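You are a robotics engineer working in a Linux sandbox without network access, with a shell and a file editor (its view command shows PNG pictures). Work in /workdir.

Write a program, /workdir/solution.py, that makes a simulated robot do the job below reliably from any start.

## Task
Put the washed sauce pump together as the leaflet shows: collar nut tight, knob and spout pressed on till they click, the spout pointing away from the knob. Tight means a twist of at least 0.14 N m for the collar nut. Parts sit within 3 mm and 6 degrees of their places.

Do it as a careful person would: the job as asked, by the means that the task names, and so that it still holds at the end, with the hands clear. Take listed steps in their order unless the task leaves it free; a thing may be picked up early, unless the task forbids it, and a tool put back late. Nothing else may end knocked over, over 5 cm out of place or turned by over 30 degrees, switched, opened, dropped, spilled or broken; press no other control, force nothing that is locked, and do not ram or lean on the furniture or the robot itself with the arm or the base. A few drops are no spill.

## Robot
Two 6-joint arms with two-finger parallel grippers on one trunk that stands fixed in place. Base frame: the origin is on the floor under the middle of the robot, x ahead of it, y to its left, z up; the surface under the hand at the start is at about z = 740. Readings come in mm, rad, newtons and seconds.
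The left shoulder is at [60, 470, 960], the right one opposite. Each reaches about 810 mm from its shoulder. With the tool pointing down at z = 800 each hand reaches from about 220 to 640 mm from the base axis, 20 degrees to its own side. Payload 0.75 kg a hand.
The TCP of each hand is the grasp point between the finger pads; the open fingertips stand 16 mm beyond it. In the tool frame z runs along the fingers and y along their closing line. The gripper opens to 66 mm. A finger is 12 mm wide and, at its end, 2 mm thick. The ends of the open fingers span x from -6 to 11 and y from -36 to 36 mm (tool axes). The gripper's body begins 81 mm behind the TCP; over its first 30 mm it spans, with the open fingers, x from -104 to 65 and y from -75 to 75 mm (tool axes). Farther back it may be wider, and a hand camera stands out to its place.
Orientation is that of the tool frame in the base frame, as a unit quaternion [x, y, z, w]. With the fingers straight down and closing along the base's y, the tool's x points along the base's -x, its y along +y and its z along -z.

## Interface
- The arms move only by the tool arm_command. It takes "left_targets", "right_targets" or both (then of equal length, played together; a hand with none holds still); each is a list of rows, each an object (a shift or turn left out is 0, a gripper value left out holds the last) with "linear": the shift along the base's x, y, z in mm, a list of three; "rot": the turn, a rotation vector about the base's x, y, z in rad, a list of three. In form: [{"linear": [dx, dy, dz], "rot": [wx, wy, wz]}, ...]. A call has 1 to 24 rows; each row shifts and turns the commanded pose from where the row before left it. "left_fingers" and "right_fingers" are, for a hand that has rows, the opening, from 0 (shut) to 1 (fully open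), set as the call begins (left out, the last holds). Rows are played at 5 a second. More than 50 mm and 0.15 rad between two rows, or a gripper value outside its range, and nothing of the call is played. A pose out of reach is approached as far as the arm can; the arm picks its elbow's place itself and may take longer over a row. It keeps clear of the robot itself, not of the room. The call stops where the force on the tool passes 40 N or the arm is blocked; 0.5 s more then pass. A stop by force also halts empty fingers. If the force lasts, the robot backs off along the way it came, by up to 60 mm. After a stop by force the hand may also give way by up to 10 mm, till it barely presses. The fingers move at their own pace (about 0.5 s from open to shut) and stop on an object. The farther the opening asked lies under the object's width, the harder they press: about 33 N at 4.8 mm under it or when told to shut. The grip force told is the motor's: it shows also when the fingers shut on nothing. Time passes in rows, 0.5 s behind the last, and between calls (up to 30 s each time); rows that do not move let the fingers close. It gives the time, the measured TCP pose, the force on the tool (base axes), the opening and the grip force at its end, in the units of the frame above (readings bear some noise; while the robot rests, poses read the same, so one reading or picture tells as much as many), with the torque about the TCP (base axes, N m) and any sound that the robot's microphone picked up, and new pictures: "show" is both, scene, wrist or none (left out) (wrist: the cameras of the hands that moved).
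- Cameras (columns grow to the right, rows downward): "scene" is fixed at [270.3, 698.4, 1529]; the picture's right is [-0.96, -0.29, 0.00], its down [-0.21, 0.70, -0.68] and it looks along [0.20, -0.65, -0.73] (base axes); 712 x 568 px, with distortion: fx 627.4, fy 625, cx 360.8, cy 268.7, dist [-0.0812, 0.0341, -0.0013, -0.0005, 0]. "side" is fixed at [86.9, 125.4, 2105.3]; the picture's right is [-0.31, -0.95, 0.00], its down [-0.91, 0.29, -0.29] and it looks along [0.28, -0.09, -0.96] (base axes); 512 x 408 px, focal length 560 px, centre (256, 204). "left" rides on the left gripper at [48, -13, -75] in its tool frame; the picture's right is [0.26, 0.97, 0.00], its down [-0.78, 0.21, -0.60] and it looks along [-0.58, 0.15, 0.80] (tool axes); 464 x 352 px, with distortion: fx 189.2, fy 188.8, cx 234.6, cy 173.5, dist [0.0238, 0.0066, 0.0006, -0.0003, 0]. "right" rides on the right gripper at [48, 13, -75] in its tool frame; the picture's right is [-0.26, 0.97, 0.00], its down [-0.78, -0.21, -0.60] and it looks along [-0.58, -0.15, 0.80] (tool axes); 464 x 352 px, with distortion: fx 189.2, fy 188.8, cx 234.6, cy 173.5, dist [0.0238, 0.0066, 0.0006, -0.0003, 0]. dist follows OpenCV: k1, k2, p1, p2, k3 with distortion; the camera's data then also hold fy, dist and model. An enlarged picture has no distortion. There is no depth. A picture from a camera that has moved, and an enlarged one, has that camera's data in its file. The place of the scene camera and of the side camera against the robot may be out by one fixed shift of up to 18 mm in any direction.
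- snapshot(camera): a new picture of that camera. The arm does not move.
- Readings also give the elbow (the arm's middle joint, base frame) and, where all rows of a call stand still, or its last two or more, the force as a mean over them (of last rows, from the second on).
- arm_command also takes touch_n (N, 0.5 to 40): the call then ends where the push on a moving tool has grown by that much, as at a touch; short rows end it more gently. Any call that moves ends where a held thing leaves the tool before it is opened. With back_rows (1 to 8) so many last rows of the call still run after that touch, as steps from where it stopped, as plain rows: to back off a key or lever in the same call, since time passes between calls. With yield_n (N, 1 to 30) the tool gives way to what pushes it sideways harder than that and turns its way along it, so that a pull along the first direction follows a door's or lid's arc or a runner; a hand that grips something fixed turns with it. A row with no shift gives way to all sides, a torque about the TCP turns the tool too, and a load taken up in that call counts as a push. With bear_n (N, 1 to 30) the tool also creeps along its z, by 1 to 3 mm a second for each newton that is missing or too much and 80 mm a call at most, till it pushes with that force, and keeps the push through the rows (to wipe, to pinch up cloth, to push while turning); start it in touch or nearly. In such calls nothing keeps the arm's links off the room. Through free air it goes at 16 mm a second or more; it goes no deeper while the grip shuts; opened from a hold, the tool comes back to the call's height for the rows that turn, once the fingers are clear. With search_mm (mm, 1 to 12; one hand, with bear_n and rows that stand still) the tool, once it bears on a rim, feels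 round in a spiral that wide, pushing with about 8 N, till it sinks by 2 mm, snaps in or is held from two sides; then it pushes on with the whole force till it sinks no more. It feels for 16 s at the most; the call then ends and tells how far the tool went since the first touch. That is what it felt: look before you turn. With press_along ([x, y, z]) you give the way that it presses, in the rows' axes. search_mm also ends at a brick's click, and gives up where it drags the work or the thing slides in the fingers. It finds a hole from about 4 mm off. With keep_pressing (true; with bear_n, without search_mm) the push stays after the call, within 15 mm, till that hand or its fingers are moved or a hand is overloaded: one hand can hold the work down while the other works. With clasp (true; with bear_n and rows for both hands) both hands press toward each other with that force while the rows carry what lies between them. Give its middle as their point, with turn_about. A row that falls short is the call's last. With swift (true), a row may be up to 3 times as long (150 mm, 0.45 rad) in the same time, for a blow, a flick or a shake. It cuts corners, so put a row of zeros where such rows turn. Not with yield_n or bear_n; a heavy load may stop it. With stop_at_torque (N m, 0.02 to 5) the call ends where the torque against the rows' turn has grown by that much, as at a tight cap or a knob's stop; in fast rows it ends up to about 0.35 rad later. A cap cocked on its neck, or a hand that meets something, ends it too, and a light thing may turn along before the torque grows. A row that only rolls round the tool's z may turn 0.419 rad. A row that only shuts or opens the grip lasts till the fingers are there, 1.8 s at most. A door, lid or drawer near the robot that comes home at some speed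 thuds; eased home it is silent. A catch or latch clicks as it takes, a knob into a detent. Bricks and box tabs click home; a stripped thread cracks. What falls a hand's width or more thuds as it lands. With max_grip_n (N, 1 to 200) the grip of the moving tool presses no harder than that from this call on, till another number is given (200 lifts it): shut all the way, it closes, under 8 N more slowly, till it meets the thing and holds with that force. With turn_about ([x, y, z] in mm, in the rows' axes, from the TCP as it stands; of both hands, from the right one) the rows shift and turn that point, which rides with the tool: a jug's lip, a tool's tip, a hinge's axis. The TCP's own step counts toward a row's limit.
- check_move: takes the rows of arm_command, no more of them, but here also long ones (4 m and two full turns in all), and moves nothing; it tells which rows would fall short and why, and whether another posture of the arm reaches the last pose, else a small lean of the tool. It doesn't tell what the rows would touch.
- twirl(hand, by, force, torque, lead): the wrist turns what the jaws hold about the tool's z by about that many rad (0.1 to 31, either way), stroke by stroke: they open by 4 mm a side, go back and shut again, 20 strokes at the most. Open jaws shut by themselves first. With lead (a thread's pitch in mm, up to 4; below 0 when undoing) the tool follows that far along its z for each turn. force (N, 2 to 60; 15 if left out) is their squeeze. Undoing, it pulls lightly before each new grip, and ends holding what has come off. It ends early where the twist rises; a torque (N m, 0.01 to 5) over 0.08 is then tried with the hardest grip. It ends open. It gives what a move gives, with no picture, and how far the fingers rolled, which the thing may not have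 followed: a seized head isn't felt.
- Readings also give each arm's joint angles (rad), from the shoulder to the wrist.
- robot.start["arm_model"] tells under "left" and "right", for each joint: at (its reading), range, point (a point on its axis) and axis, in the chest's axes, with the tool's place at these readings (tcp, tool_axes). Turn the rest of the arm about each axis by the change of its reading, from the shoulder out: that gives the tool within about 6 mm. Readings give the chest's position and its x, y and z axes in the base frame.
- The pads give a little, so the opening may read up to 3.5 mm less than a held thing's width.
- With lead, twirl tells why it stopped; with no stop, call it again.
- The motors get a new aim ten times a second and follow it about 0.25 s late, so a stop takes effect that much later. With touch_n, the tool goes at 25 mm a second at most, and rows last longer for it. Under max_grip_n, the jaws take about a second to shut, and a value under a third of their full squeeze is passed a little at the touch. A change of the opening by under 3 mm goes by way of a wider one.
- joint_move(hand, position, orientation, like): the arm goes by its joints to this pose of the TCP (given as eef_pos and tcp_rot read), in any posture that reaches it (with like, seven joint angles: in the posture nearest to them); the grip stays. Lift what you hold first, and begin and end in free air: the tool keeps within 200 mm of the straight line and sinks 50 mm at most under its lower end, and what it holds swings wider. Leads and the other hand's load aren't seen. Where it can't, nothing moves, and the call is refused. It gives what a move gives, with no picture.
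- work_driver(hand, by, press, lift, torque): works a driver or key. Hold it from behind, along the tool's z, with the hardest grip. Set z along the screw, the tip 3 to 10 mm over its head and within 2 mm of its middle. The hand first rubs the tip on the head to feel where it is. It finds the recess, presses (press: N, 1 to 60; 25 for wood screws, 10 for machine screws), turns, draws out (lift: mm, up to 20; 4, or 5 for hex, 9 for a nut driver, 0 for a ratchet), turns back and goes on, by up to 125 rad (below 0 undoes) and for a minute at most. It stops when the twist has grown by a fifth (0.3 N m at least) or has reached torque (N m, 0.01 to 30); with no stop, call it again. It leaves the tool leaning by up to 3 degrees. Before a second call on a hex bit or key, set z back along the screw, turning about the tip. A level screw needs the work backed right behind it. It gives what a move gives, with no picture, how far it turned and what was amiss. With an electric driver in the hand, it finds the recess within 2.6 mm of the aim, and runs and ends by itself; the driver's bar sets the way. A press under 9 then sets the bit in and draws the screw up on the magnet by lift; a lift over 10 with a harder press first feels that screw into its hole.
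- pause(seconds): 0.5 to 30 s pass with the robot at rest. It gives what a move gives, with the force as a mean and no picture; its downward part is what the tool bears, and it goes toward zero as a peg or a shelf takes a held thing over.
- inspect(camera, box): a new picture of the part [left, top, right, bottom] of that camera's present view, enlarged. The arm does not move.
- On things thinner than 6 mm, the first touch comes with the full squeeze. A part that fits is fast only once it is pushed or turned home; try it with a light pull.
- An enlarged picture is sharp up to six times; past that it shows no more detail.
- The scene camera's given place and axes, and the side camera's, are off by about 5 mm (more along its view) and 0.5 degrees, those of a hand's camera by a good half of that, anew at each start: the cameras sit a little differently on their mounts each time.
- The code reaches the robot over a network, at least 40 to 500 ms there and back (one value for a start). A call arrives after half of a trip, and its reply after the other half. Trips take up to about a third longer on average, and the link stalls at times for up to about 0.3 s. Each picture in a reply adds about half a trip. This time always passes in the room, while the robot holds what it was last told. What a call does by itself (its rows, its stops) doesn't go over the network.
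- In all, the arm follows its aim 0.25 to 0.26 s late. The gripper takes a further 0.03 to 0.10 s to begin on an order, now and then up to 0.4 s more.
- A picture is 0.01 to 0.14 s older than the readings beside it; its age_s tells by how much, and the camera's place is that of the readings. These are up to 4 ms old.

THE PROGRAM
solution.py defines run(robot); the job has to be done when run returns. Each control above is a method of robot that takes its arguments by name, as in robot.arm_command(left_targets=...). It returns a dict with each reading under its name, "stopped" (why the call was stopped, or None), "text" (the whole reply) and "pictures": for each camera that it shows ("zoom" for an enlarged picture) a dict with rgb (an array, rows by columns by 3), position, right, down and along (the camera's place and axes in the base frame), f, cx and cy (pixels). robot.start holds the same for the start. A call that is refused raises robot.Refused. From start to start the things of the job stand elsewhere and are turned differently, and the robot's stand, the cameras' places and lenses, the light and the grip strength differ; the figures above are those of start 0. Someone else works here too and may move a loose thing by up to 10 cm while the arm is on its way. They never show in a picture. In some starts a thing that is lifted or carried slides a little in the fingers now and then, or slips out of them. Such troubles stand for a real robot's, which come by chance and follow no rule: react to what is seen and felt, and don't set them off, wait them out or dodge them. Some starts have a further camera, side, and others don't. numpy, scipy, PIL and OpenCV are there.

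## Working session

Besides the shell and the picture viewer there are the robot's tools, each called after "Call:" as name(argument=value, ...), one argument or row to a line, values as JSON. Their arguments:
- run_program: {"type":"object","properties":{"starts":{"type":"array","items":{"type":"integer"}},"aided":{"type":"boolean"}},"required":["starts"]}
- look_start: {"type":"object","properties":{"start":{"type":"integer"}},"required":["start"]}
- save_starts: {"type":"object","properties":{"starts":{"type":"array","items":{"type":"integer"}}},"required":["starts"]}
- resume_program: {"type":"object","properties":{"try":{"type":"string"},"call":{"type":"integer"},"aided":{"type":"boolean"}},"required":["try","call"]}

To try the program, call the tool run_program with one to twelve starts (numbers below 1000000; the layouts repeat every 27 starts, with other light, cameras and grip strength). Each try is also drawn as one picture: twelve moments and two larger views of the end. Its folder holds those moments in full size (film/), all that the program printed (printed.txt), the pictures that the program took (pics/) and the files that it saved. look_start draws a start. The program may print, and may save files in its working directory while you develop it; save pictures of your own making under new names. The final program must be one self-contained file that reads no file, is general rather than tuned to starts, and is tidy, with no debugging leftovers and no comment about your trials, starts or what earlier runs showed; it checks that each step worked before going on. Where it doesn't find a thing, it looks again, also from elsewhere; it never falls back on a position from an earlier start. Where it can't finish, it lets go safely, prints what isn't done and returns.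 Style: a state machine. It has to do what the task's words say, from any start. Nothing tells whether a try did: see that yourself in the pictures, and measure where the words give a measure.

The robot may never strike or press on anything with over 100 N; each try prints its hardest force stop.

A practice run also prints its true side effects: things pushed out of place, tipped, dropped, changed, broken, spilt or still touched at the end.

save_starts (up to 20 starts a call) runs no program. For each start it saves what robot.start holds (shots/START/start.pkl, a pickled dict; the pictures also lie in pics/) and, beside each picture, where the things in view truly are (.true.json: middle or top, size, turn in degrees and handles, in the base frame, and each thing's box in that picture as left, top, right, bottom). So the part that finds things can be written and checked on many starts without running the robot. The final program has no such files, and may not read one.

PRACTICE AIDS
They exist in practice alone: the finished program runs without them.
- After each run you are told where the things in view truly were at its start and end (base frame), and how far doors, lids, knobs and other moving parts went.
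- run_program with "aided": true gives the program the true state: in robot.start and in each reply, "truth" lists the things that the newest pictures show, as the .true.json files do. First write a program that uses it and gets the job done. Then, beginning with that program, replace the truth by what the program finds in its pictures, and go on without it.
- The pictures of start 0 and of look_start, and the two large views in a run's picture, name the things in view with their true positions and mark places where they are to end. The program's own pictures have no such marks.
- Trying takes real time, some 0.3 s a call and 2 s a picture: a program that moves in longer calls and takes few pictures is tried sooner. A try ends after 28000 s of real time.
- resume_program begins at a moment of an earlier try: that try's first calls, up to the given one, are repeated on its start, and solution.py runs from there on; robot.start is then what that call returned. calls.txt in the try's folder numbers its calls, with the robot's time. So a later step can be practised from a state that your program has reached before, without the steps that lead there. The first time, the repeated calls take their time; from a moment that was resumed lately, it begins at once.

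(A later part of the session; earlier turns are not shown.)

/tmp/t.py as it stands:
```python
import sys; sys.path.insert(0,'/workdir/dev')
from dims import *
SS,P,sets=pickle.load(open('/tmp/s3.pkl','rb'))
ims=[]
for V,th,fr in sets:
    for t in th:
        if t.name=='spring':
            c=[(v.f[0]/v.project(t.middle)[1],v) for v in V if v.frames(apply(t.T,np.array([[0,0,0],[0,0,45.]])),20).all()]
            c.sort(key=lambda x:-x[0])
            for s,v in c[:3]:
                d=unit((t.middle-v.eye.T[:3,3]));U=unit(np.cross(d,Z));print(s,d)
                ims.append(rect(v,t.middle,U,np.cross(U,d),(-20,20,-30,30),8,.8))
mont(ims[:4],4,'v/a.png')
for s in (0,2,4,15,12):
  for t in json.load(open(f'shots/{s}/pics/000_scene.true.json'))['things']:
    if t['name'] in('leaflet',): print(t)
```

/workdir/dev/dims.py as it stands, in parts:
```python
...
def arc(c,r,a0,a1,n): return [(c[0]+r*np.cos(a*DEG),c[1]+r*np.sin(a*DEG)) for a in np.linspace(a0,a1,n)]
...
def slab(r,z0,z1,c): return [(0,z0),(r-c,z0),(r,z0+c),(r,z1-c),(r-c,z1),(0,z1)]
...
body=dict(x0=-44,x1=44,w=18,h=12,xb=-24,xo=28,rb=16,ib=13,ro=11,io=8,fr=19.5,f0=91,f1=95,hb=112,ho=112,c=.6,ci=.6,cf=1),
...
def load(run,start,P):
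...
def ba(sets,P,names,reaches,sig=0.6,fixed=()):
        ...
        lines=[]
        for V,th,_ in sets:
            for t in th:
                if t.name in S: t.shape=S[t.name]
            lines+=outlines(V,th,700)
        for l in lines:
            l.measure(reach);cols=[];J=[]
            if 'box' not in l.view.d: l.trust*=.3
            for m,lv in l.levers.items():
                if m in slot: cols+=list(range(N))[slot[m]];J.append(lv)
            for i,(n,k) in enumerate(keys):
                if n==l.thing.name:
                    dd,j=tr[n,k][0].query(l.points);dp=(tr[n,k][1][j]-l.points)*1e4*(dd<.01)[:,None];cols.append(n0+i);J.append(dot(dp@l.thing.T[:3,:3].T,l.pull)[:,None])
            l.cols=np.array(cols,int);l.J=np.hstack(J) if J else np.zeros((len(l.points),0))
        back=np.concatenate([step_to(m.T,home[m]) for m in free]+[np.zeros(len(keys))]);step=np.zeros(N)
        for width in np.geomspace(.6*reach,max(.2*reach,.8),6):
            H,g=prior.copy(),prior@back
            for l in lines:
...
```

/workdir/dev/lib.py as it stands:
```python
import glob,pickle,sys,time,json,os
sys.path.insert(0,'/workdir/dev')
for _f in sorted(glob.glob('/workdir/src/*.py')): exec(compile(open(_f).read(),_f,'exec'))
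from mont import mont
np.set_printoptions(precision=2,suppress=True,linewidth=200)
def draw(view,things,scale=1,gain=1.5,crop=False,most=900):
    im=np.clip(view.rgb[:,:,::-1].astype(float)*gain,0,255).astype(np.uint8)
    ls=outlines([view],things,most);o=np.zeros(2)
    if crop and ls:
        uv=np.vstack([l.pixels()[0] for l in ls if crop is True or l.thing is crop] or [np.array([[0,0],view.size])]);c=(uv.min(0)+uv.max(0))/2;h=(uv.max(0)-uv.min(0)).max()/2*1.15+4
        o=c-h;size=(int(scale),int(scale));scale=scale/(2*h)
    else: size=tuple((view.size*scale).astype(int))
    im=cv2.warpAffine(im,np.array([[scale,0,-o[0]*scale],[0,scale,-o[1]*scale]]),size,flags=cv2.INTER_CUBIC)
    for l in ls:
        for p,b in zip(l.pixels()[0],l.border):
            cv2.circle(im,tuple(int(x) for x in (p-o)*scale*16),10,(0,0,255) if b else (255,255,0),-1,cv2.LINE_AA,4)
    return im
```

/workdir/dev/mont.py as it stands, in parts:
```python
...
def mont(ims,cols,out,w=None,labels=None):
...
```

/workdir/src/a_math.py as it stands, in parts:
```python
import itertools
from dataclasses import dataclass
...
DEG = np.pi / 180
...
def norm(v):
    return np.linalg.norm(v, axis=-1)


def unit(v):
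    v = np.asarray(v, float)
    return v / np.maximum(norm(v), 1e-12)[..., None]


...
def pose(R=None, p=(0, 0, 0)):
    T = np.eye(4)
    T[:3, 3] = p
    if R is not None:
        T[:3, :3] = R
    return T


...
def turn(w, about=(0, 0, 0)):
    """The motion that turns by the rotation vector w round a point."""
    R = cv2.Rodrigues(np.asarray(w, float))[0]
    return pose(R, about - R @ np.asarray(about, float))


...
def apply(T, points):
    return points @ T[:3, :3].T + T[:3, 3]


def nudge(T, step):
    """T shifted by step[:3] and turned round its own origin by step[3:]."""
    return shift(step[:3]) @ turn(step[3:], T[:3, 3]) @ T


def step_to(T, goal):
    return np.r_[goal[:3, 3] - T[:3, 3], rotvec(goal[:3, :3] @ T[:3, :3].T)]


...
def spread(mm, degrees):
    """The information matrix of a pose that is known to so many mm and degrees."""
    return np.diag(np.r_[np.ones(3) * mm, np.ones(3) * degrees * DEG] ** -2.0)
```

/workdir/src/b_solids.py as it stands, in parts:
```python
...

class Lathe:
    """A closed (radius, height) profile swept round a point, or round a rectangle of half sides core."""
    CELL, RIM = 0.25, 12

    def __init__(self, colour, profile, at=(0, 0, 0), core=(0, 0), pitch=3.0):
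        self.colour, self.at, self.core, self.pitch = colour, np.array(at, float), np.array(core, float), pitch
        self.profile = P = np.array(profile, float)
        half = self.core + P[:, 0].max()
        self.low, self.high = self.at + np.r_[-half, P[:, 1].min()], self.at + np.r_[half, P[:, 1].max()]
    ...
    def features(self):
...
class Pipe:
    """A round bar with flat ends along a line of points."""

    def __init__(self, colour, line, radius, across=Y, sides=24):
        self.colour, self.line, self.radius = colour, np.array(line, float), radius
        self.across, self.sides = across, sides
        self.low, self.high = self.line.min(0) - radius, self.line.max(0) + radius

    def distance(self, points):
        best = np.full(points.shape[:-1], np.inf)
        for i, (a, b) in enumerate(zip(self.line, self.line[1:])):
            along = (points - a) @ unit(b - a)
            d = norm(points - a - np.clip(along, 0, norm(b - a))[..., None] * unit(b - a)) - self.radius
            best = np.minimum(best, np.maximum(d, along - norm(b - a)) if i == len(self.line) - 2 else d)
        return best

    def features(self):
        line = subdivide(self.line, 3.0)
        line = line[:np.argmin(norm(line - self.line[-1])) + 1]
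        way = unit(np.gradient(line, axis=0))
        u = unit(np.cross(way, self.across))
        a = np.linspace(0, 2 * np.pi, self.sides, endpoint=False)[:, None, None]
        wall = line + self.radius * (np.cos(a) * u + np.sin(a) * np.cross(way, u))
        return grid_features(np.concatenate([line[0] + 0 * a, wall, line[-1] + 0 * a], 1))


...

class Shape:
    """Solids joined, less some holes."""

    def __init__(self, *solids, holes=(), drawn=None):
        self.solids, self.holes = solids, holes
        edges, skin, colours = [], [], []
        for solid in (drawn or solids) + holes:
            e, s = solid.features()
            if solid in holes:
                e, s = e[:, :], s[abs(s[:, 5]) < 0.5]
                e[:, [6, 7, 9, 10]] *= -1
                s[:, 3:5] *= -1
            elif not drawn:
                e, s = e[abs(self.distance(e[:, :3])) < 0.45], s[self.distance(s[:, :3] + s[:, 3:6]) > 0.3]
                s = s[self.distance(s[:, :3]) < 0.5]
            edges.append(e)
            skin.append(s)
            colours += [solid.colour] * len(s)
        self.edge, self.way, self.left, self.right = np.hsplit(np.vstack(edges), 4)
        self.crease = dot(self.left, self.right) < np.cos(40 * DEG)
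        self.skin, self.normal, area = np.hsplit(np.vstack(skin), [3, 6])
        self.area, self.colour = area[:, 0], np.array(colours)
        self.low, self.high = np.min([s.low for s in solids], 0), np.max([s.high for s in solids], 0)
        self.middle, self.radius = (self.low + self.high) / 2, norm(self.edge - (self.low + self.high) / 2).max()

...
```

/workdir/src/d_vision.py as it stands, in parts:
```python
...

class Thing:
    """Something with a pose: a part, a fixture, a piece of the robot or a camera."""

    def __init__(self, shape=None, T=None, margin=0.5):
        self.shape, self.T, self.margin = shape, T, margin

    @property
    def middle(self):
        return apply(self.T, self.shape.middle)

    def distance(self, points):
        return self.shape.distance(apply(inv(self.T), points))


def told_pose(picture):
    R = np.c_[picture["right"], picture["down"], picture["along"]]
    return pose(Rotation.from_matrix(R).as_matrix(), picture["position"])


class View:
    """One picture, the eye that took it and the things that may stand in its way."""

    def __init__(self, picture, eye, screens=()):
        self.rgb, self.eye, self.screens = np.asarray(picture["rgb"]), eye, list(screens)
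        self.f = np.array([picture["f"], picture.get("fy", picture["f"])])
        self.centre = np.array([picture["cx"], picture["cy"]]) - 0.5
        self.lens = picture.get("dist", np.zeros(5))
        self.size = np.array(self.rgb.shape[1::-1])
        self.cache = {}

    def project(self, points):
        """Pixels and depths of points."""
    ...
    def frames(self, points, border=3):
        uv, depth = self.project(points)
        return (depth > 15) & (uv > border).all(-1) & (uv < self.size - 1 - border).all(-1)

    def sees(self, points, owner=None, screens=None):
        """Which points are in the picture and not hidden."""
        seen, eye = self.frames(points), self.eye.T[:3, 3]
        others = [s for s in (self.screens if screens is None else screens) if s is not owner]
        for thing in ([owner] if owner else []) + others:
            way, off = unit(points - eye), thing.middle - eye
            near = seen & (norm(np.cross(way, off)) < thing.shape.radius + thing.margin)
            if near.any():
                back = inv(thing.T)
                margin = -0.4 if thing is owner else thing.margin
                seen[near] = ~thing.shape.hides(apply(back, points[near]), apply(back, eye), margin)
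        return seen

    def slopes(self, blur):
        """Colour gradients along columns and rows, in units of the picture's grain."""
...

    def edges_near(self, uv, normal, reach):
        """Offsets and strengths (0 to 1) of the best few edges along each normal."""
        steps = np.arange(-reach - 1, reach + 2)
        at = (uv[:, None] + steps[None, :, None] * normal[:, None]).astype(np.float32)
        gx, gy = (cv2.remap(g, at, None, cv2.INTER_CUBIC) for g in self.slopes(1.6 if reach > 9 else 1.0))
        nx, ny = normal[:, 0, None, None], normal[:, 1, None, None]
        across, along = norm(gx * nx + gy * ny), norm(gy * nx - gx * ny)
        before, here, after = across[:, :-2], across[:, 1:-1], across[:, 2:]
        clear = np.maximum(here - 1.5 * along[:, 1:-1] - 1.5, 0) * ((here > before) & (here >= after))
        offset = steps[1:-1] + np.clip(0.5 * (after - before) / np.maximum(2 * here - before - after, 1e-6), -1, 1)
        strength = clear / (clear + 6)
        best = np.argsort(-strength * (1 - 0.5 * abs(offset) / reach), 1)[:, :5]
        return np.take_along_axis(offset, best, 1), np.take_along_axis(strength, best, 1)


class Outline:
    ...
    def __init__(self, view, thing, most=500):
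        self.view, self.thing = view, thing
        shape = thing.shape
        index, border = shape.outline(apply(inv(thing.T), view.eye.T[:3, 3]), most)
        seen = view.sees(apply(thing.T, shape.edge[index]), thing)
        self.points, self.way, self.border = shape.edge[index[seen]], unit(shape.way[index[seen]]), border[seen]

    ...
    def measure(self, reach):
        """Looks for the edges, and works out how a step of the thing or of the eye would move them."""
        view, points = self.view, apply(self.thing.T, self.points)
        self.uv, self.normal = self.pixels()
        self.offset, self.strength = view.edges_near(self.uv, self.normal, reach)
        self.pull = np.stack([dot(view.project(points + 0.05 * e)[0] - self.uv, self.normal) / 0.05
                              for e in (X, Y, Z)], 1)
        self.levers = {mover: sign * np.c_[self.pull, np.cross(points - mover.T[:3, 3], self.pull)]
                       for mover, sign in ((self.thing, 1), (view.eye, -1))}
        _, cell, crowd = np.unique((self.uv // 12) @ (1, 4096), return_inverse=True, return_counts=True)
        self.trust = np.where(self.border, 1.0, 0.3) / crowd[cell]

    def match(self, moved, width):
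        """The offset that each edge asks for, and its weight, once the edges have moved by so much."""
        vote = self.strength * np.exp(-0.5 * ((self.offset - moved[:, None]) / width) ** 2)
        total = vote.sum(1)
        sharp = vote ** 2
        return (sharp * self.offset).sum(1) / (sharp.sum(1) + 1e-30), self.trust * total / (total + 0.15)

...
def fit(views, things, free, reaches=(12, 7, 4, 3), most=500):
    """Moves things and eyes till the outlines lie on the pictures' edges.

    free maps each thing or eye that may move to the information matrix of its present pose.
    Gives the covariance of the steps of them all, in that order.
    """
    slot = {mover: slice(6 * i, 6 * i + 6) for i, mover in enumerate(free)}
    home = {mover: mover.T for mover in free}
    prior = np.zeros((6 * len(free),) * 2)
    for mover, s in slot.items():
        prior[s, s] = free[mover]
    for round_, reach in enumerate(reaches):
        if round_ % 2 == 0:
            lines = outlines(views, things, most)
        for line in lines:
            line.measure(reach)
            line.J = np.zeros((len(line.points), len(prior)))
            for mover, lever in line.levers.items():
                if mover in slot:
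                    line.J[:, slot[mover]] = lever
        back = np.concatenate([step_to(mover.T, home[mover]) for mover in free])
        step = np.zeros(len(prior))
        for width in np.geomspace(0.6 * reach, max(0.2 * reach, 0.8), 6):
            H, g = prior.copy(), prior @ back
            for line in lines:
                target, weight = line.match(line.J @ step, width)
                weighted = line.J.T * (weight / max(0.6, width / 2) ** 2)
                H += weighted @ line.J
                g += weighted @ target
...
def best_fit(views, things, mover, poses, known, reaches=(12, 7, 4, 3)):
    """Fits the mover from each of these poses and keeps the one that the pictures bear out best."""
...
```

View /workdir/v/a.png

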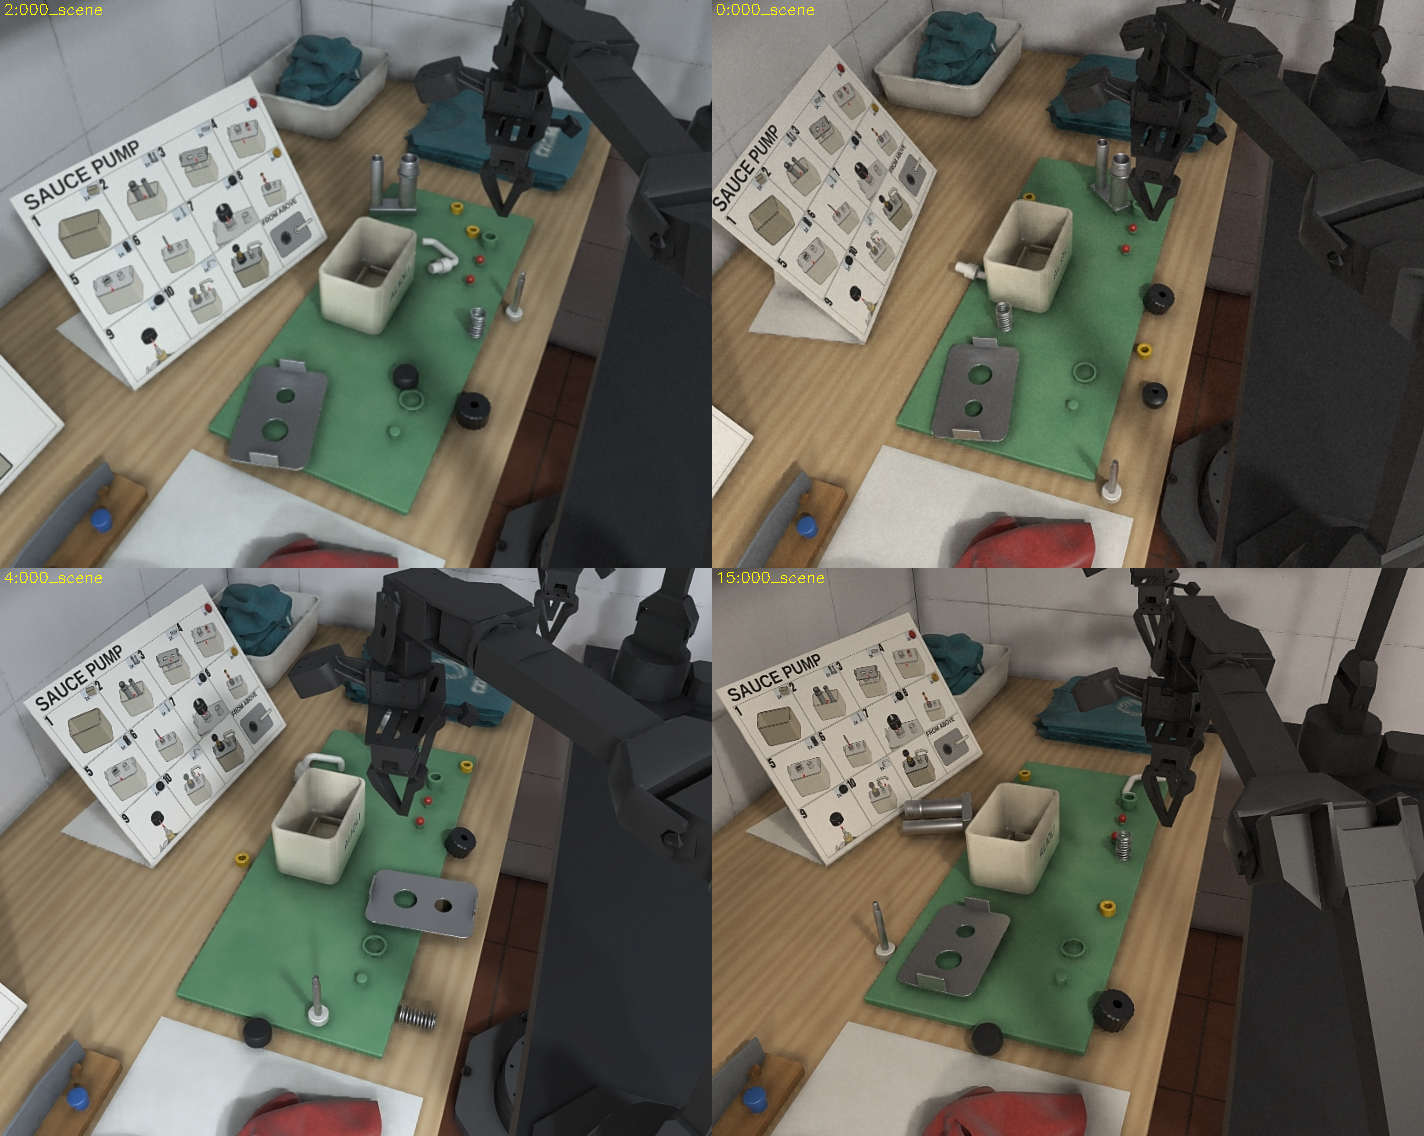

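```bash
cd /workdir && rm v/a.png; sed -i 's/for V,th,fr in sets/for V,th in sets/' /tmp/t.py && python3 /tmp/t.py
```

```text
4.134598743867312 [ 0.2  -0.11 -0.97]
4.133035892657834 [ 0.49 -0.55 -0.67]
2.601896816863061 [ 0.61 -0.37 -0.7 ]
4.183855677925841 [ 0.21 -0.01 -0.98]
4.182201179339209 [ 0.69 -0.17 -0.7 ]
2.8620911675125513 [ 0.29  0.61 -0.74]
```

View /workdir/v/a.png

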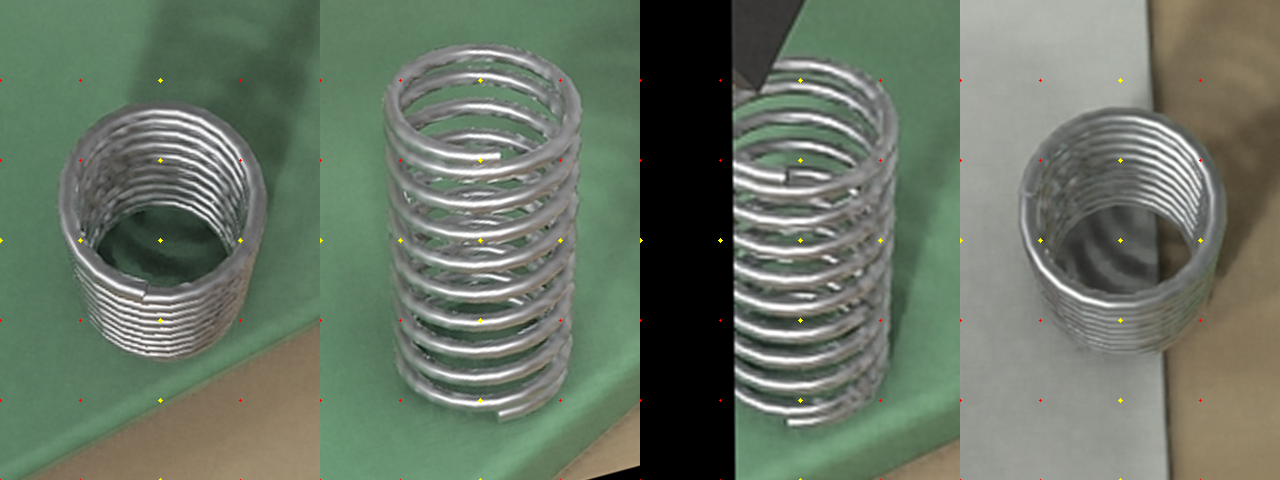

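```bash
cd /workdir && cat > /tmp/t.py <<'E'
import sys; sys.path.insert(0,'/workdir/dev')
import dims
from dims import *
SS,P,sets=pickle.load(open('/tmp/s3.pkl','rb'))
ob=dims.build
def build(name,d):
    if name!='spring': return ob(name,d)
    g=type('P',(),d)
    t=np.linspace(0,9,9*24+1);a=t*2*np.pi
    z=np.interp(t,[0,.5,1,8,8.5,9],[g.z0,g.za,g.zb,45-g.zb,45-g.za,45-g.z0])
    return Shape(Lathe('steel',[(g.r-.7,2),(g.r+.7,2),(g.r+.7,43),(g.r-.7,43)]),drawn=(Pipe('steel',np.c_[g.r*np.cos(a),g.r*np.sin(a),z],g.w,Z,12),))
dims.build=build
P['spring']=dict(r=10.7,w=1.05,z0=1.05,za=2.4,zb=4.5)
S=build('spring',P['spring']);bs=[];ims=[]
for V,th in sets:
    for t in th:
        if t.name=='spring':
            t.shape=S
            c=[(v.f[0]/v.project(t.middle)[1],v) for v in V if v.frames(apply(t.T,np.array([[0,0,0],[0,0,45.]])),20).all()]
            c.sort(key=lambda x:-x[0]);vs=[v for s,v in c[:2]];T0=t.T
            print(best_fit(vs,[t],t,[T0@turn(Z*a*DEG) for a in range(0,360,30)],spread(1,3),(5,4,3)),step_to(T0,t.T))
            bs.append((vs,[t],{t:spread(1,10),vs[0].eye:spread(1,.01)}))
ba(bs,P,['spring'],(5,4,4,3,3,3))
for vs,th,_ in bs:
    for v in vs: ims.append(draw(v,th,400,1,True,2000))
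mont(ims,4,'v/a.png',330)
print(json.load(open(f'shots/0/pics/000_scene.true.json')).keys(),[t for s in range(6) for f in glob.glob(f'shots/{s}/pics/*side.true.json') for t in json.load(open(f))['things'] if 'leaf' in t['name']])
E
python3 /tmp/t.py
```

```text
0.8236743714514366 [-0.06 -0.4   1.17 -0.03  0.    2.09]
0.7921057156336992 [-0.1  -0.5   0.97 -0.   -0.   -2.63]
spring r=10.93 w=0.93 z0=2.56 za=3.55 zb=5.85
dict_keys(['time_s', 'things']) []
```

View /workdir/v/a.png

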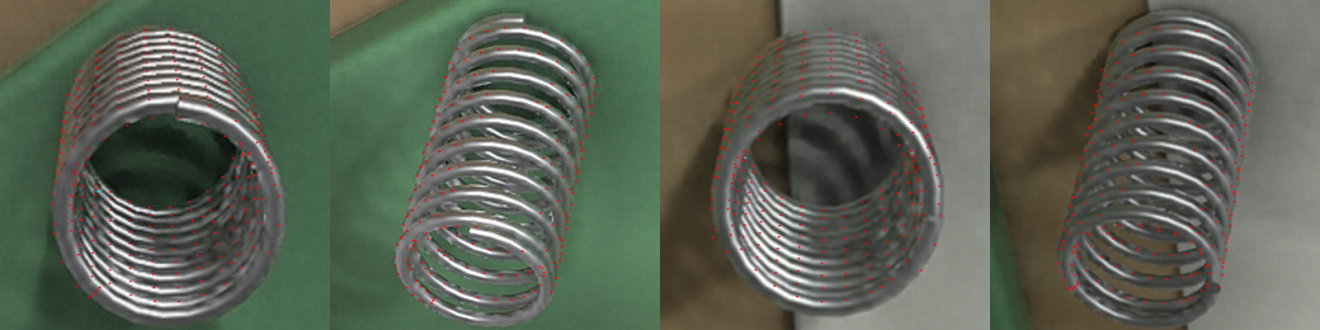

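```bash
cd /workdir && python3 - <<'E'
import re
s=open('src/b_solids.py').read()
s=s.replace('''    """Solids joined, less some holes."""

    def __init__(self, *solids, holes=(), drawn=None):
        self.solids, self.holes = solids, holes
''','''    """Solids joined, less some holes. Open work shows as drawn, and the eye sees into it to some depth."""

    def __init__(self, *solids, holes=(), drawn=None, depth=0.4):
        self.solids, self.holes, self.depth = solids, holes, depth
''')
open('src/b_solids.py','w').write(s)
s=open('src/d_vision.py').read()
a=s.index('class Thing');b=s.index('def told_pose')
s=s[:a]+'''class Thing:
    """Something with a pose, which may ride on a parent: a part, a fixture, a piece of the robot or a camera."""

    def __init__(self, shape=None, local=None, parent=None, margin=0.5):
        self.shape, self.local, self.parent, self.margin = shape, local, parent, margin

    @property
    def T(self):
        return self.parent.T @ self.local if self.parent else self.local

    @T.setter
    def T(self, T):
        self.local = inv(self.parent.T) @ T if self.parent else T

    @property
    def middle(self):
        return apply(self.T, self.shape.middle)

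    def attach(self, parent):
        self.parent, self.T = parent, self.T

    def rides(self, other):
        return self is other or (self.parent is not None and self.parent.rides(other))

    def distance(self, points):
        return self.shape.distance(apply(inv(self.T), points))


'''+s[b:]
s=s.replace("margin = -0.4 if thing is owner else thing.margin","margin = -thing.shape.depth if thing is owner else thing.margin")
s=s.replace('''        self.levers = {mover: sign * np.c_[self.pull, np.cross(points - mover.T[:3, 3], self.pull)]
                       for mover, sign in ((self.thing, 1), (view.eye, -1))}
''','')
s=s.replace('''    def match(self, moved, width):''','''    def lever(self, mover):
        """How far each edge moves in the picture for each of the six ways that the mover can step."""
        sign = self.thing.rides(mover) - self.view.eye.rides(mover)
        return sign * np.c_[self.pull, np.cross(apply(self.thing.T, self.points) - mover.T[:3, 3], self.pull)]

    def match(self, moved, width):''')
s=s.replace('"""Looks for the edges, and works out how a step of the thing or of the eye would move them."""','"""Looks for the edges within so many pixels of where they should be."""')
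s=s.replace("home = {mover: mover.T for mover in free}","home = {mover: Thing(None, mover.local, mover.parent) for mover in free}")
s=s.replace('''            line.J = np.zeros((len(line.points), len(prior)))
            for mover, lever in line.levers.items():
                if mover in slot:
                    line.J[:, slot[mover]] = lever
''','''            line.J = np.hstack([line.lever(mover) for mover in free])
''')
s=s.replace("step_to(mover.T, home[mover])","step_to(mover.T, home[mover].T)")
s=s.replace('''        for mover, s in slot.items():
            mover.T = nudge(mover.T, step[s])''','''        for mover, s in reversed(slot.items()):
            mover.T = nudge(mover.T, step[s])''')
s=s.replace("free maps each thing or eye that may move to the information matrix of its present pose.","free maps each thing or eye that may move, parents first, to the information matrix of its present pose.")
open('src/d_vision.py','w').write(s)
s=open('dev/dims.py').read()
s=s.replace("""            for m,lv in l.levers.items():
                if m in slot: cols+=list(range(N))[slot[m]];J.append(lv)""","""            for m in slot:
                if l.thing.rides(m)!=l.view.eye.rides(m): cols+=list(range(N))[slot[m]];J.append(l.lever(m))""")
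open('dev/dims.py','w').write(s)
s=open('/tmp/t.py').read()
s=s.replace("ob=dims.build","""for V,th in sets:
    for t in th+[v.eye for v in V]+[x for v in V for x in v.screens]:
        if 'T' in t.__dict__: t.local=t.__dict__.pop('T');t.parent=None
        if t.shape: t.shape.depth=.4
ob=dims.build""").replace("Lathe('steel',[(g.r-.7,2),(g.r+.7,2),(g.r+.7,43),(g.r-.7,43)]),","Lathe('steel',slab(11.8,0,45,.5)),depth=2.6,").replace("range(0,360,30)","range(0,360,20)")
open('/tmp/t.py','w').write(s)
E
python3 /tmp/t.py; grep -h -o '"name": "leaflet"[^}]*' shots/{0,2,4,12,15}/pics/*.true.json | sort -u | head; grep -l leaflet shots/*/pics/*.true.json | head -3
```

```text
0.7690774599525929 [ 0.05 -1.5   0.18 -0.03 -0.02 -0.73]
0.715312620735286 [ 1.82  0.32  0.07  0.03 -0.05 -0.69]
spring r=10.52 w=1.35 z0=0.53 za=2.92 zb=4.58
dict_keys(['time_s', 'things']) []
shots/55/pics/000_left.true.json
shots/55/pics/000_right.true.json
shots/55/pics/000_scene.true.json
```

View /workdir/v/a.png

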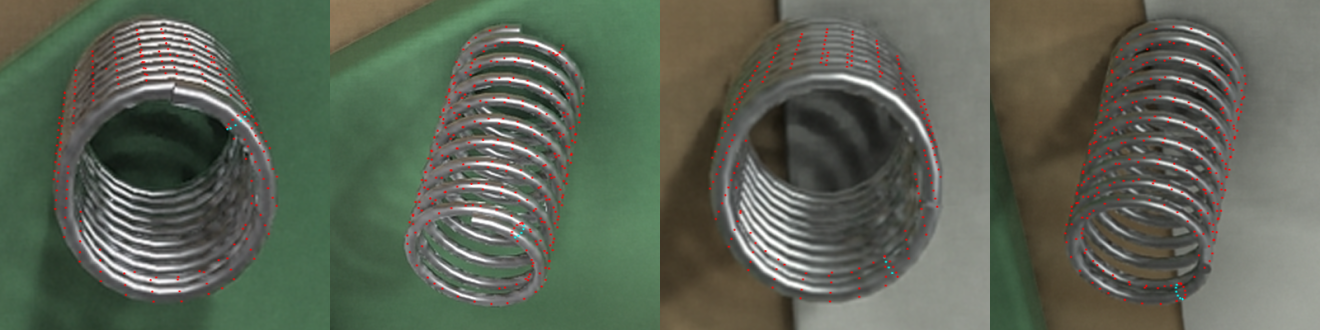

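```bash
cd /workdir && python3 - <<'E'
s=open('src/b_solids.py').read()
a=s.index('class Shape');b=s.index('            edges.append(e)')
s=s[:a]+'''class Shape:
    """Solids joined, less some holes. Open work has gaps of some width that the eye must fill."""

    def __init__(self, *solids, holes=(), gaps=0):
        self.solids, self.holes, self.gaps = solids, holes, gaps
        edges, skin, colours = [], [], []
        for solid in solids + holes:
            e, s = solid.features()
            if solid in holes:
                s = s[abs(s[:, 5]) < 0.5]
                e[:, [6, 7, 9, 10]] *= -1
                s[:, 3:5] *= -1
            else:
                e, s = e[abs(self.distance(e[:, :3])) < 0.45], s[self.distance(s[:, :3] + s[:, 3:6]) > 0.3]
                s = s[self.distance(s[:, :3]) < 0.5]
'''+s[b:]
s=s.replace('''class Lathe:''','''def arc(centre, radius, first, last, n):
    return [(centre[0] + radius * np.cos(a), centre[1] + radius * np.sin(a)) for a in np.linspace(first, last, n) * DEG]


def slab(radius, low, high, bevel):
    return [(0, low), (radius - bevel, low), (radius, low + bevel), (radius, high - bevel), (radius - bevel, high),
            (0, high)]


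def tube(inner, outer, low, high, bevel=0.5, funnel=0.5):
    return [(inner, low), (outer, low), (outer, high - bevel), (outer - bevel, high), (inner + funnel, high),
            (inner, high - funnel)]


def bent(corners, cuts):
    """A line with its corners rounded off, each from so far before it."""
    corners, t = np.array(corners, float), np.linspace(0, 1, 7)[:, None]
    bends = [b + cut * ((1 - t) ** 2 * unit(a - b) + t ** 2 * unit(c - b))
             for a, b, c, cut in zip(corners, corners[1:], corners[2:], cuts)]
    return np.vstack([corners[0], *bends, corners[-1]])


class Lathe:''',1)
s=s.replace('''    """A round bar with flat ends along a line of points."""

    def __init__(self, colour, line, radius, across=Y, sides=24):
        self.colour, self.line, self.radius = colour, np.array(line, float), radius
        self.across, self.sides = across, sides
''','''    """A round bar with flat ends along a line of points in the xz plane."""

    def __init__(self, colour, line, radius):
        self.colour, self.line, self.radius = colour, np.array(line, float), radius
''').replace("np.cross(way, self.across)","np.cross(way, Y)").replace("self.sides","24")
open('src/b_solids.py','w').write(s)
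s=open('src/d_vision.py').read()
s=s.replace("-thing.shape.depth if","-0.4 if")
s=s.replace('''    def edges_near(''','''    def filled(self, thing):
        """This view with its grain of edges run together, so that open work shows as one body."""
        gap = int(np.clip(thing.shape.gaps * self.f[0] / max(self.project(thing.middle)[1], 15), 3, 61)) | 1
        if ("filled", gap) not in self.cache:
            gx, gy = self.slopes(1.0)
            busy = np.clip(12 * np.hypot(norm(gx), norm(gy)), 30, 255).astype(np.uint8)
            busy = cv2.erode(cv2.dilate(busy, disc(gap)), disc(gap + 2))
            view = self.cache["filled", gap] = copy.copy(self)
            view.rgb, view.cache = np.dstack([busy] * 3), {}
        return self.cache["filled", gap]

    def edges_near(''',1)
s=s.replace('''def told_pose''','''def disc(size):
    return cv2.getStructuringElement(cv2.MORPH_ELLIPSE, (size, size))


def told_pose''',1)
s=s.replace('''        self.view, self.thing = view, thing
        shape = thing.shape
''','''        shape = thing.shape
        self.view, self.thing = view.filled(thing) if shape.gaps else view, thing
''')
open('src/d_vision.py','w').write(s)
s=open('src/a_math.py').read()
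s=s.replace("import itertools","import copy\nimport itertools")
open('src/a_math.py','w').write(s)
E
cat > /tmp/t.py <<'E'
import sys; sys.path.insert(0,'/workdir/dev')
from dims import *
SS,P,sets=pickle.load(open('/tmp/s3.pkl','rb'))
for V,th in sets:
    for t in th+[v.eye for v in V]+[x for v in V for x in v.screens]:
        if 'T' in t.__dict__: t.local=t.__dict__.pop('T');t.parent=None
        if t.shape: t.shape.gaps=0
S=Shape(Lathe('steel',slab(11.8,.5,44.5,.6)),gaps=5);ims=[];i2=[]
for V,th in sets:
    for t in th:
        if t.name=='spring':
            t.shape=S
            c=[(v.f[0]/v.project(t.middle)[1],v) for v in V if v.frames(apply(t.T,np.array([[0,0,0],[0,0,45.]])),20).all()]
            c.sort(key=lambda x:-x[0]);vs=[v for s,v in c[:3]];T0=t.T
            for v in vs:
                print(best_fit([v],[t],t,[T0],spread(2,3),(8,5,4,3)),step_to(T0,t.T));ims.append(draw(v,[t],220,1,True,200));i2.append(draw(v.filled(t),[t],220,1,True,20))
mont(ims+i2,6,'v/a.png')
for s in (0,2,4,12,15):
  print([t for t in json.load(open(f'shots/{s}/pics/000_scene.true.json'))['things'] if 'leaf' in str(t)])
E
python3 /tmp/t.py;  grep -h -B3 -A25 leaflet shots/55/pics/000_scene.true.json | tr -d ' \n'
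```

```text
0.9254954310283449 [-0.29 -0.27  1.17 -0.01 -0.01  0.  ]
0.9508884455999037 [ 0.62 -1.3  -0.45 -0.01 -0.   -0.01]
0.7209438218147457 [ 0.98 -0.24 -0.35 -0.03 -0.06  0.  ]
0.6658761619652669 [-1.67 -1.28  2.63 -0.03  0.01 -0.  ]
0.8179182996237069 [-3.04  0.74  1.1   0.03  0.08  0.01]
0.6368316026360845 [-0.54 -0.23  1.01  0.    0.01 -0.01]
[]
[]
[]
[]
[]
{"time_s":0.0,"things":[{"name":"pumpbody","centre":[542.0,-192.0,808.0],"size":[88.0,39.0,112.0],"yaw":-141.0,"tilt":0,"foot_top_z":[752.0,864.0],"box":[334,418,413,479]},{"name":"jarlid","centre":[545.0,357.0,768.0],"size":[152.0,102.0,32.0],"yaw":103.0,"tilt":0,"foot_top_z":[752.0,784.0],"box":[506,88,585,184]},{"name":"valveball","centre":[390.0,-42.0,766.0],"size":[14.0,14.0,14.0],"yaw":90.0,"tilt":0,"foot_top_z":[759.0,773.0],"box":[320,296,331,306]},{"name":"valveball","centre":[390.0,-95.0,766.0],"size":[14.0,14.0,14.0],"yaw":90.0,"tilt":0,"foot_top_z":[759.0,773.0],"box":[299,328,310,339]},{"name":"pumpspring","centre":[449.0,199.0,774.0],"size":[24.0,23.0,45.0],"yaw":18.0,"tilt":0,"foot_top_z":[752.0,797.0],"box":[436,167,455,197]},{"name":"pumpplunger","centre":[630.0,189.0,787.0],"size":[25.0,25.0,94.0],"yaw":-180.0,"tilt":0,"foot_top_z":[740.0,834.0],"box":[547,216,575,259]},{"name":"portionring","centre":[324.0,112.0,746.0],"size":[22.0,21.0,12.0],"yaw":-40.0,"tilt":0,"foot_top_z":[740.0,752.0],"box":[332,194,347,211]},{"name":"portionring","centre":[310.0,4.0,746.0],"size":[22.0,21.0,12.0],"yaw":135.0,"tilt":0,"foot_top_z":[740.0,752.0],"box":[285,247,301,264]},{"name":"collarnut","centre":[515.0,189.0,766.0],"size":[45.0,45.0,28.0],"yaw":80.0,"tilt":0,"foot_top_z":[752.0,779.0],"box":[468,192,502,222]},{"name":"plungerknob","centre":[410.0,342.0,763.0],"size":[36.0,36.0,22.0],"yaw":158.0,"tilt":0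,"foot_top_z":[752.0,774.0],"box":[450,97,474,121]},{"name":"pumpspout","centre":[353.0,-197.0,764.0],"size":[88.0,24.0,68.0],"yaw":149.0,"tilt":103,"foot_top_z":[744.0,783.0],"box":[221,355,269,426]},{"name":"saucejar","centre":[525.0,50.0,799.0],"size":[150.0,100.0,95.0],"yaw":-90.0,"tilt":0,"foot_top_z":[752.0,847.0],"box":[392,204,513,352]},{"name":"drainingboard","centre":[475.0,50.0,757.0],"size":[620.0,280.0,34.0],"yaw":-90.0,"tilt":0,"foot_top_z":[740.0,774.0],"box":[200,91,588,540]},{"name":"rednapkin","centre":[386.0,506.0,765.0],"corners":[[313.0,587.0,754.0],[324.0,417.0,758.0],[437.0,443.0,746.0],[431.0,567.0,764.0]],"top_z":821.0,"own_corners":[[406.0,493.0,743.0],[313.0,586.0,743.0],[307.0,543.0,743.0],[382.0,458.0,743.0]],"lies_open":0.24,"box":[435,-1,538,83]},{"name":"leaflet","centre":[800.0,73.0,873.0],"size":[420.0,193.0,265.0],"yaw":-77.0,"tilt":0,"foot_top_z":[740.0,1005.0],"box":[545,154,741,563]}]}
```

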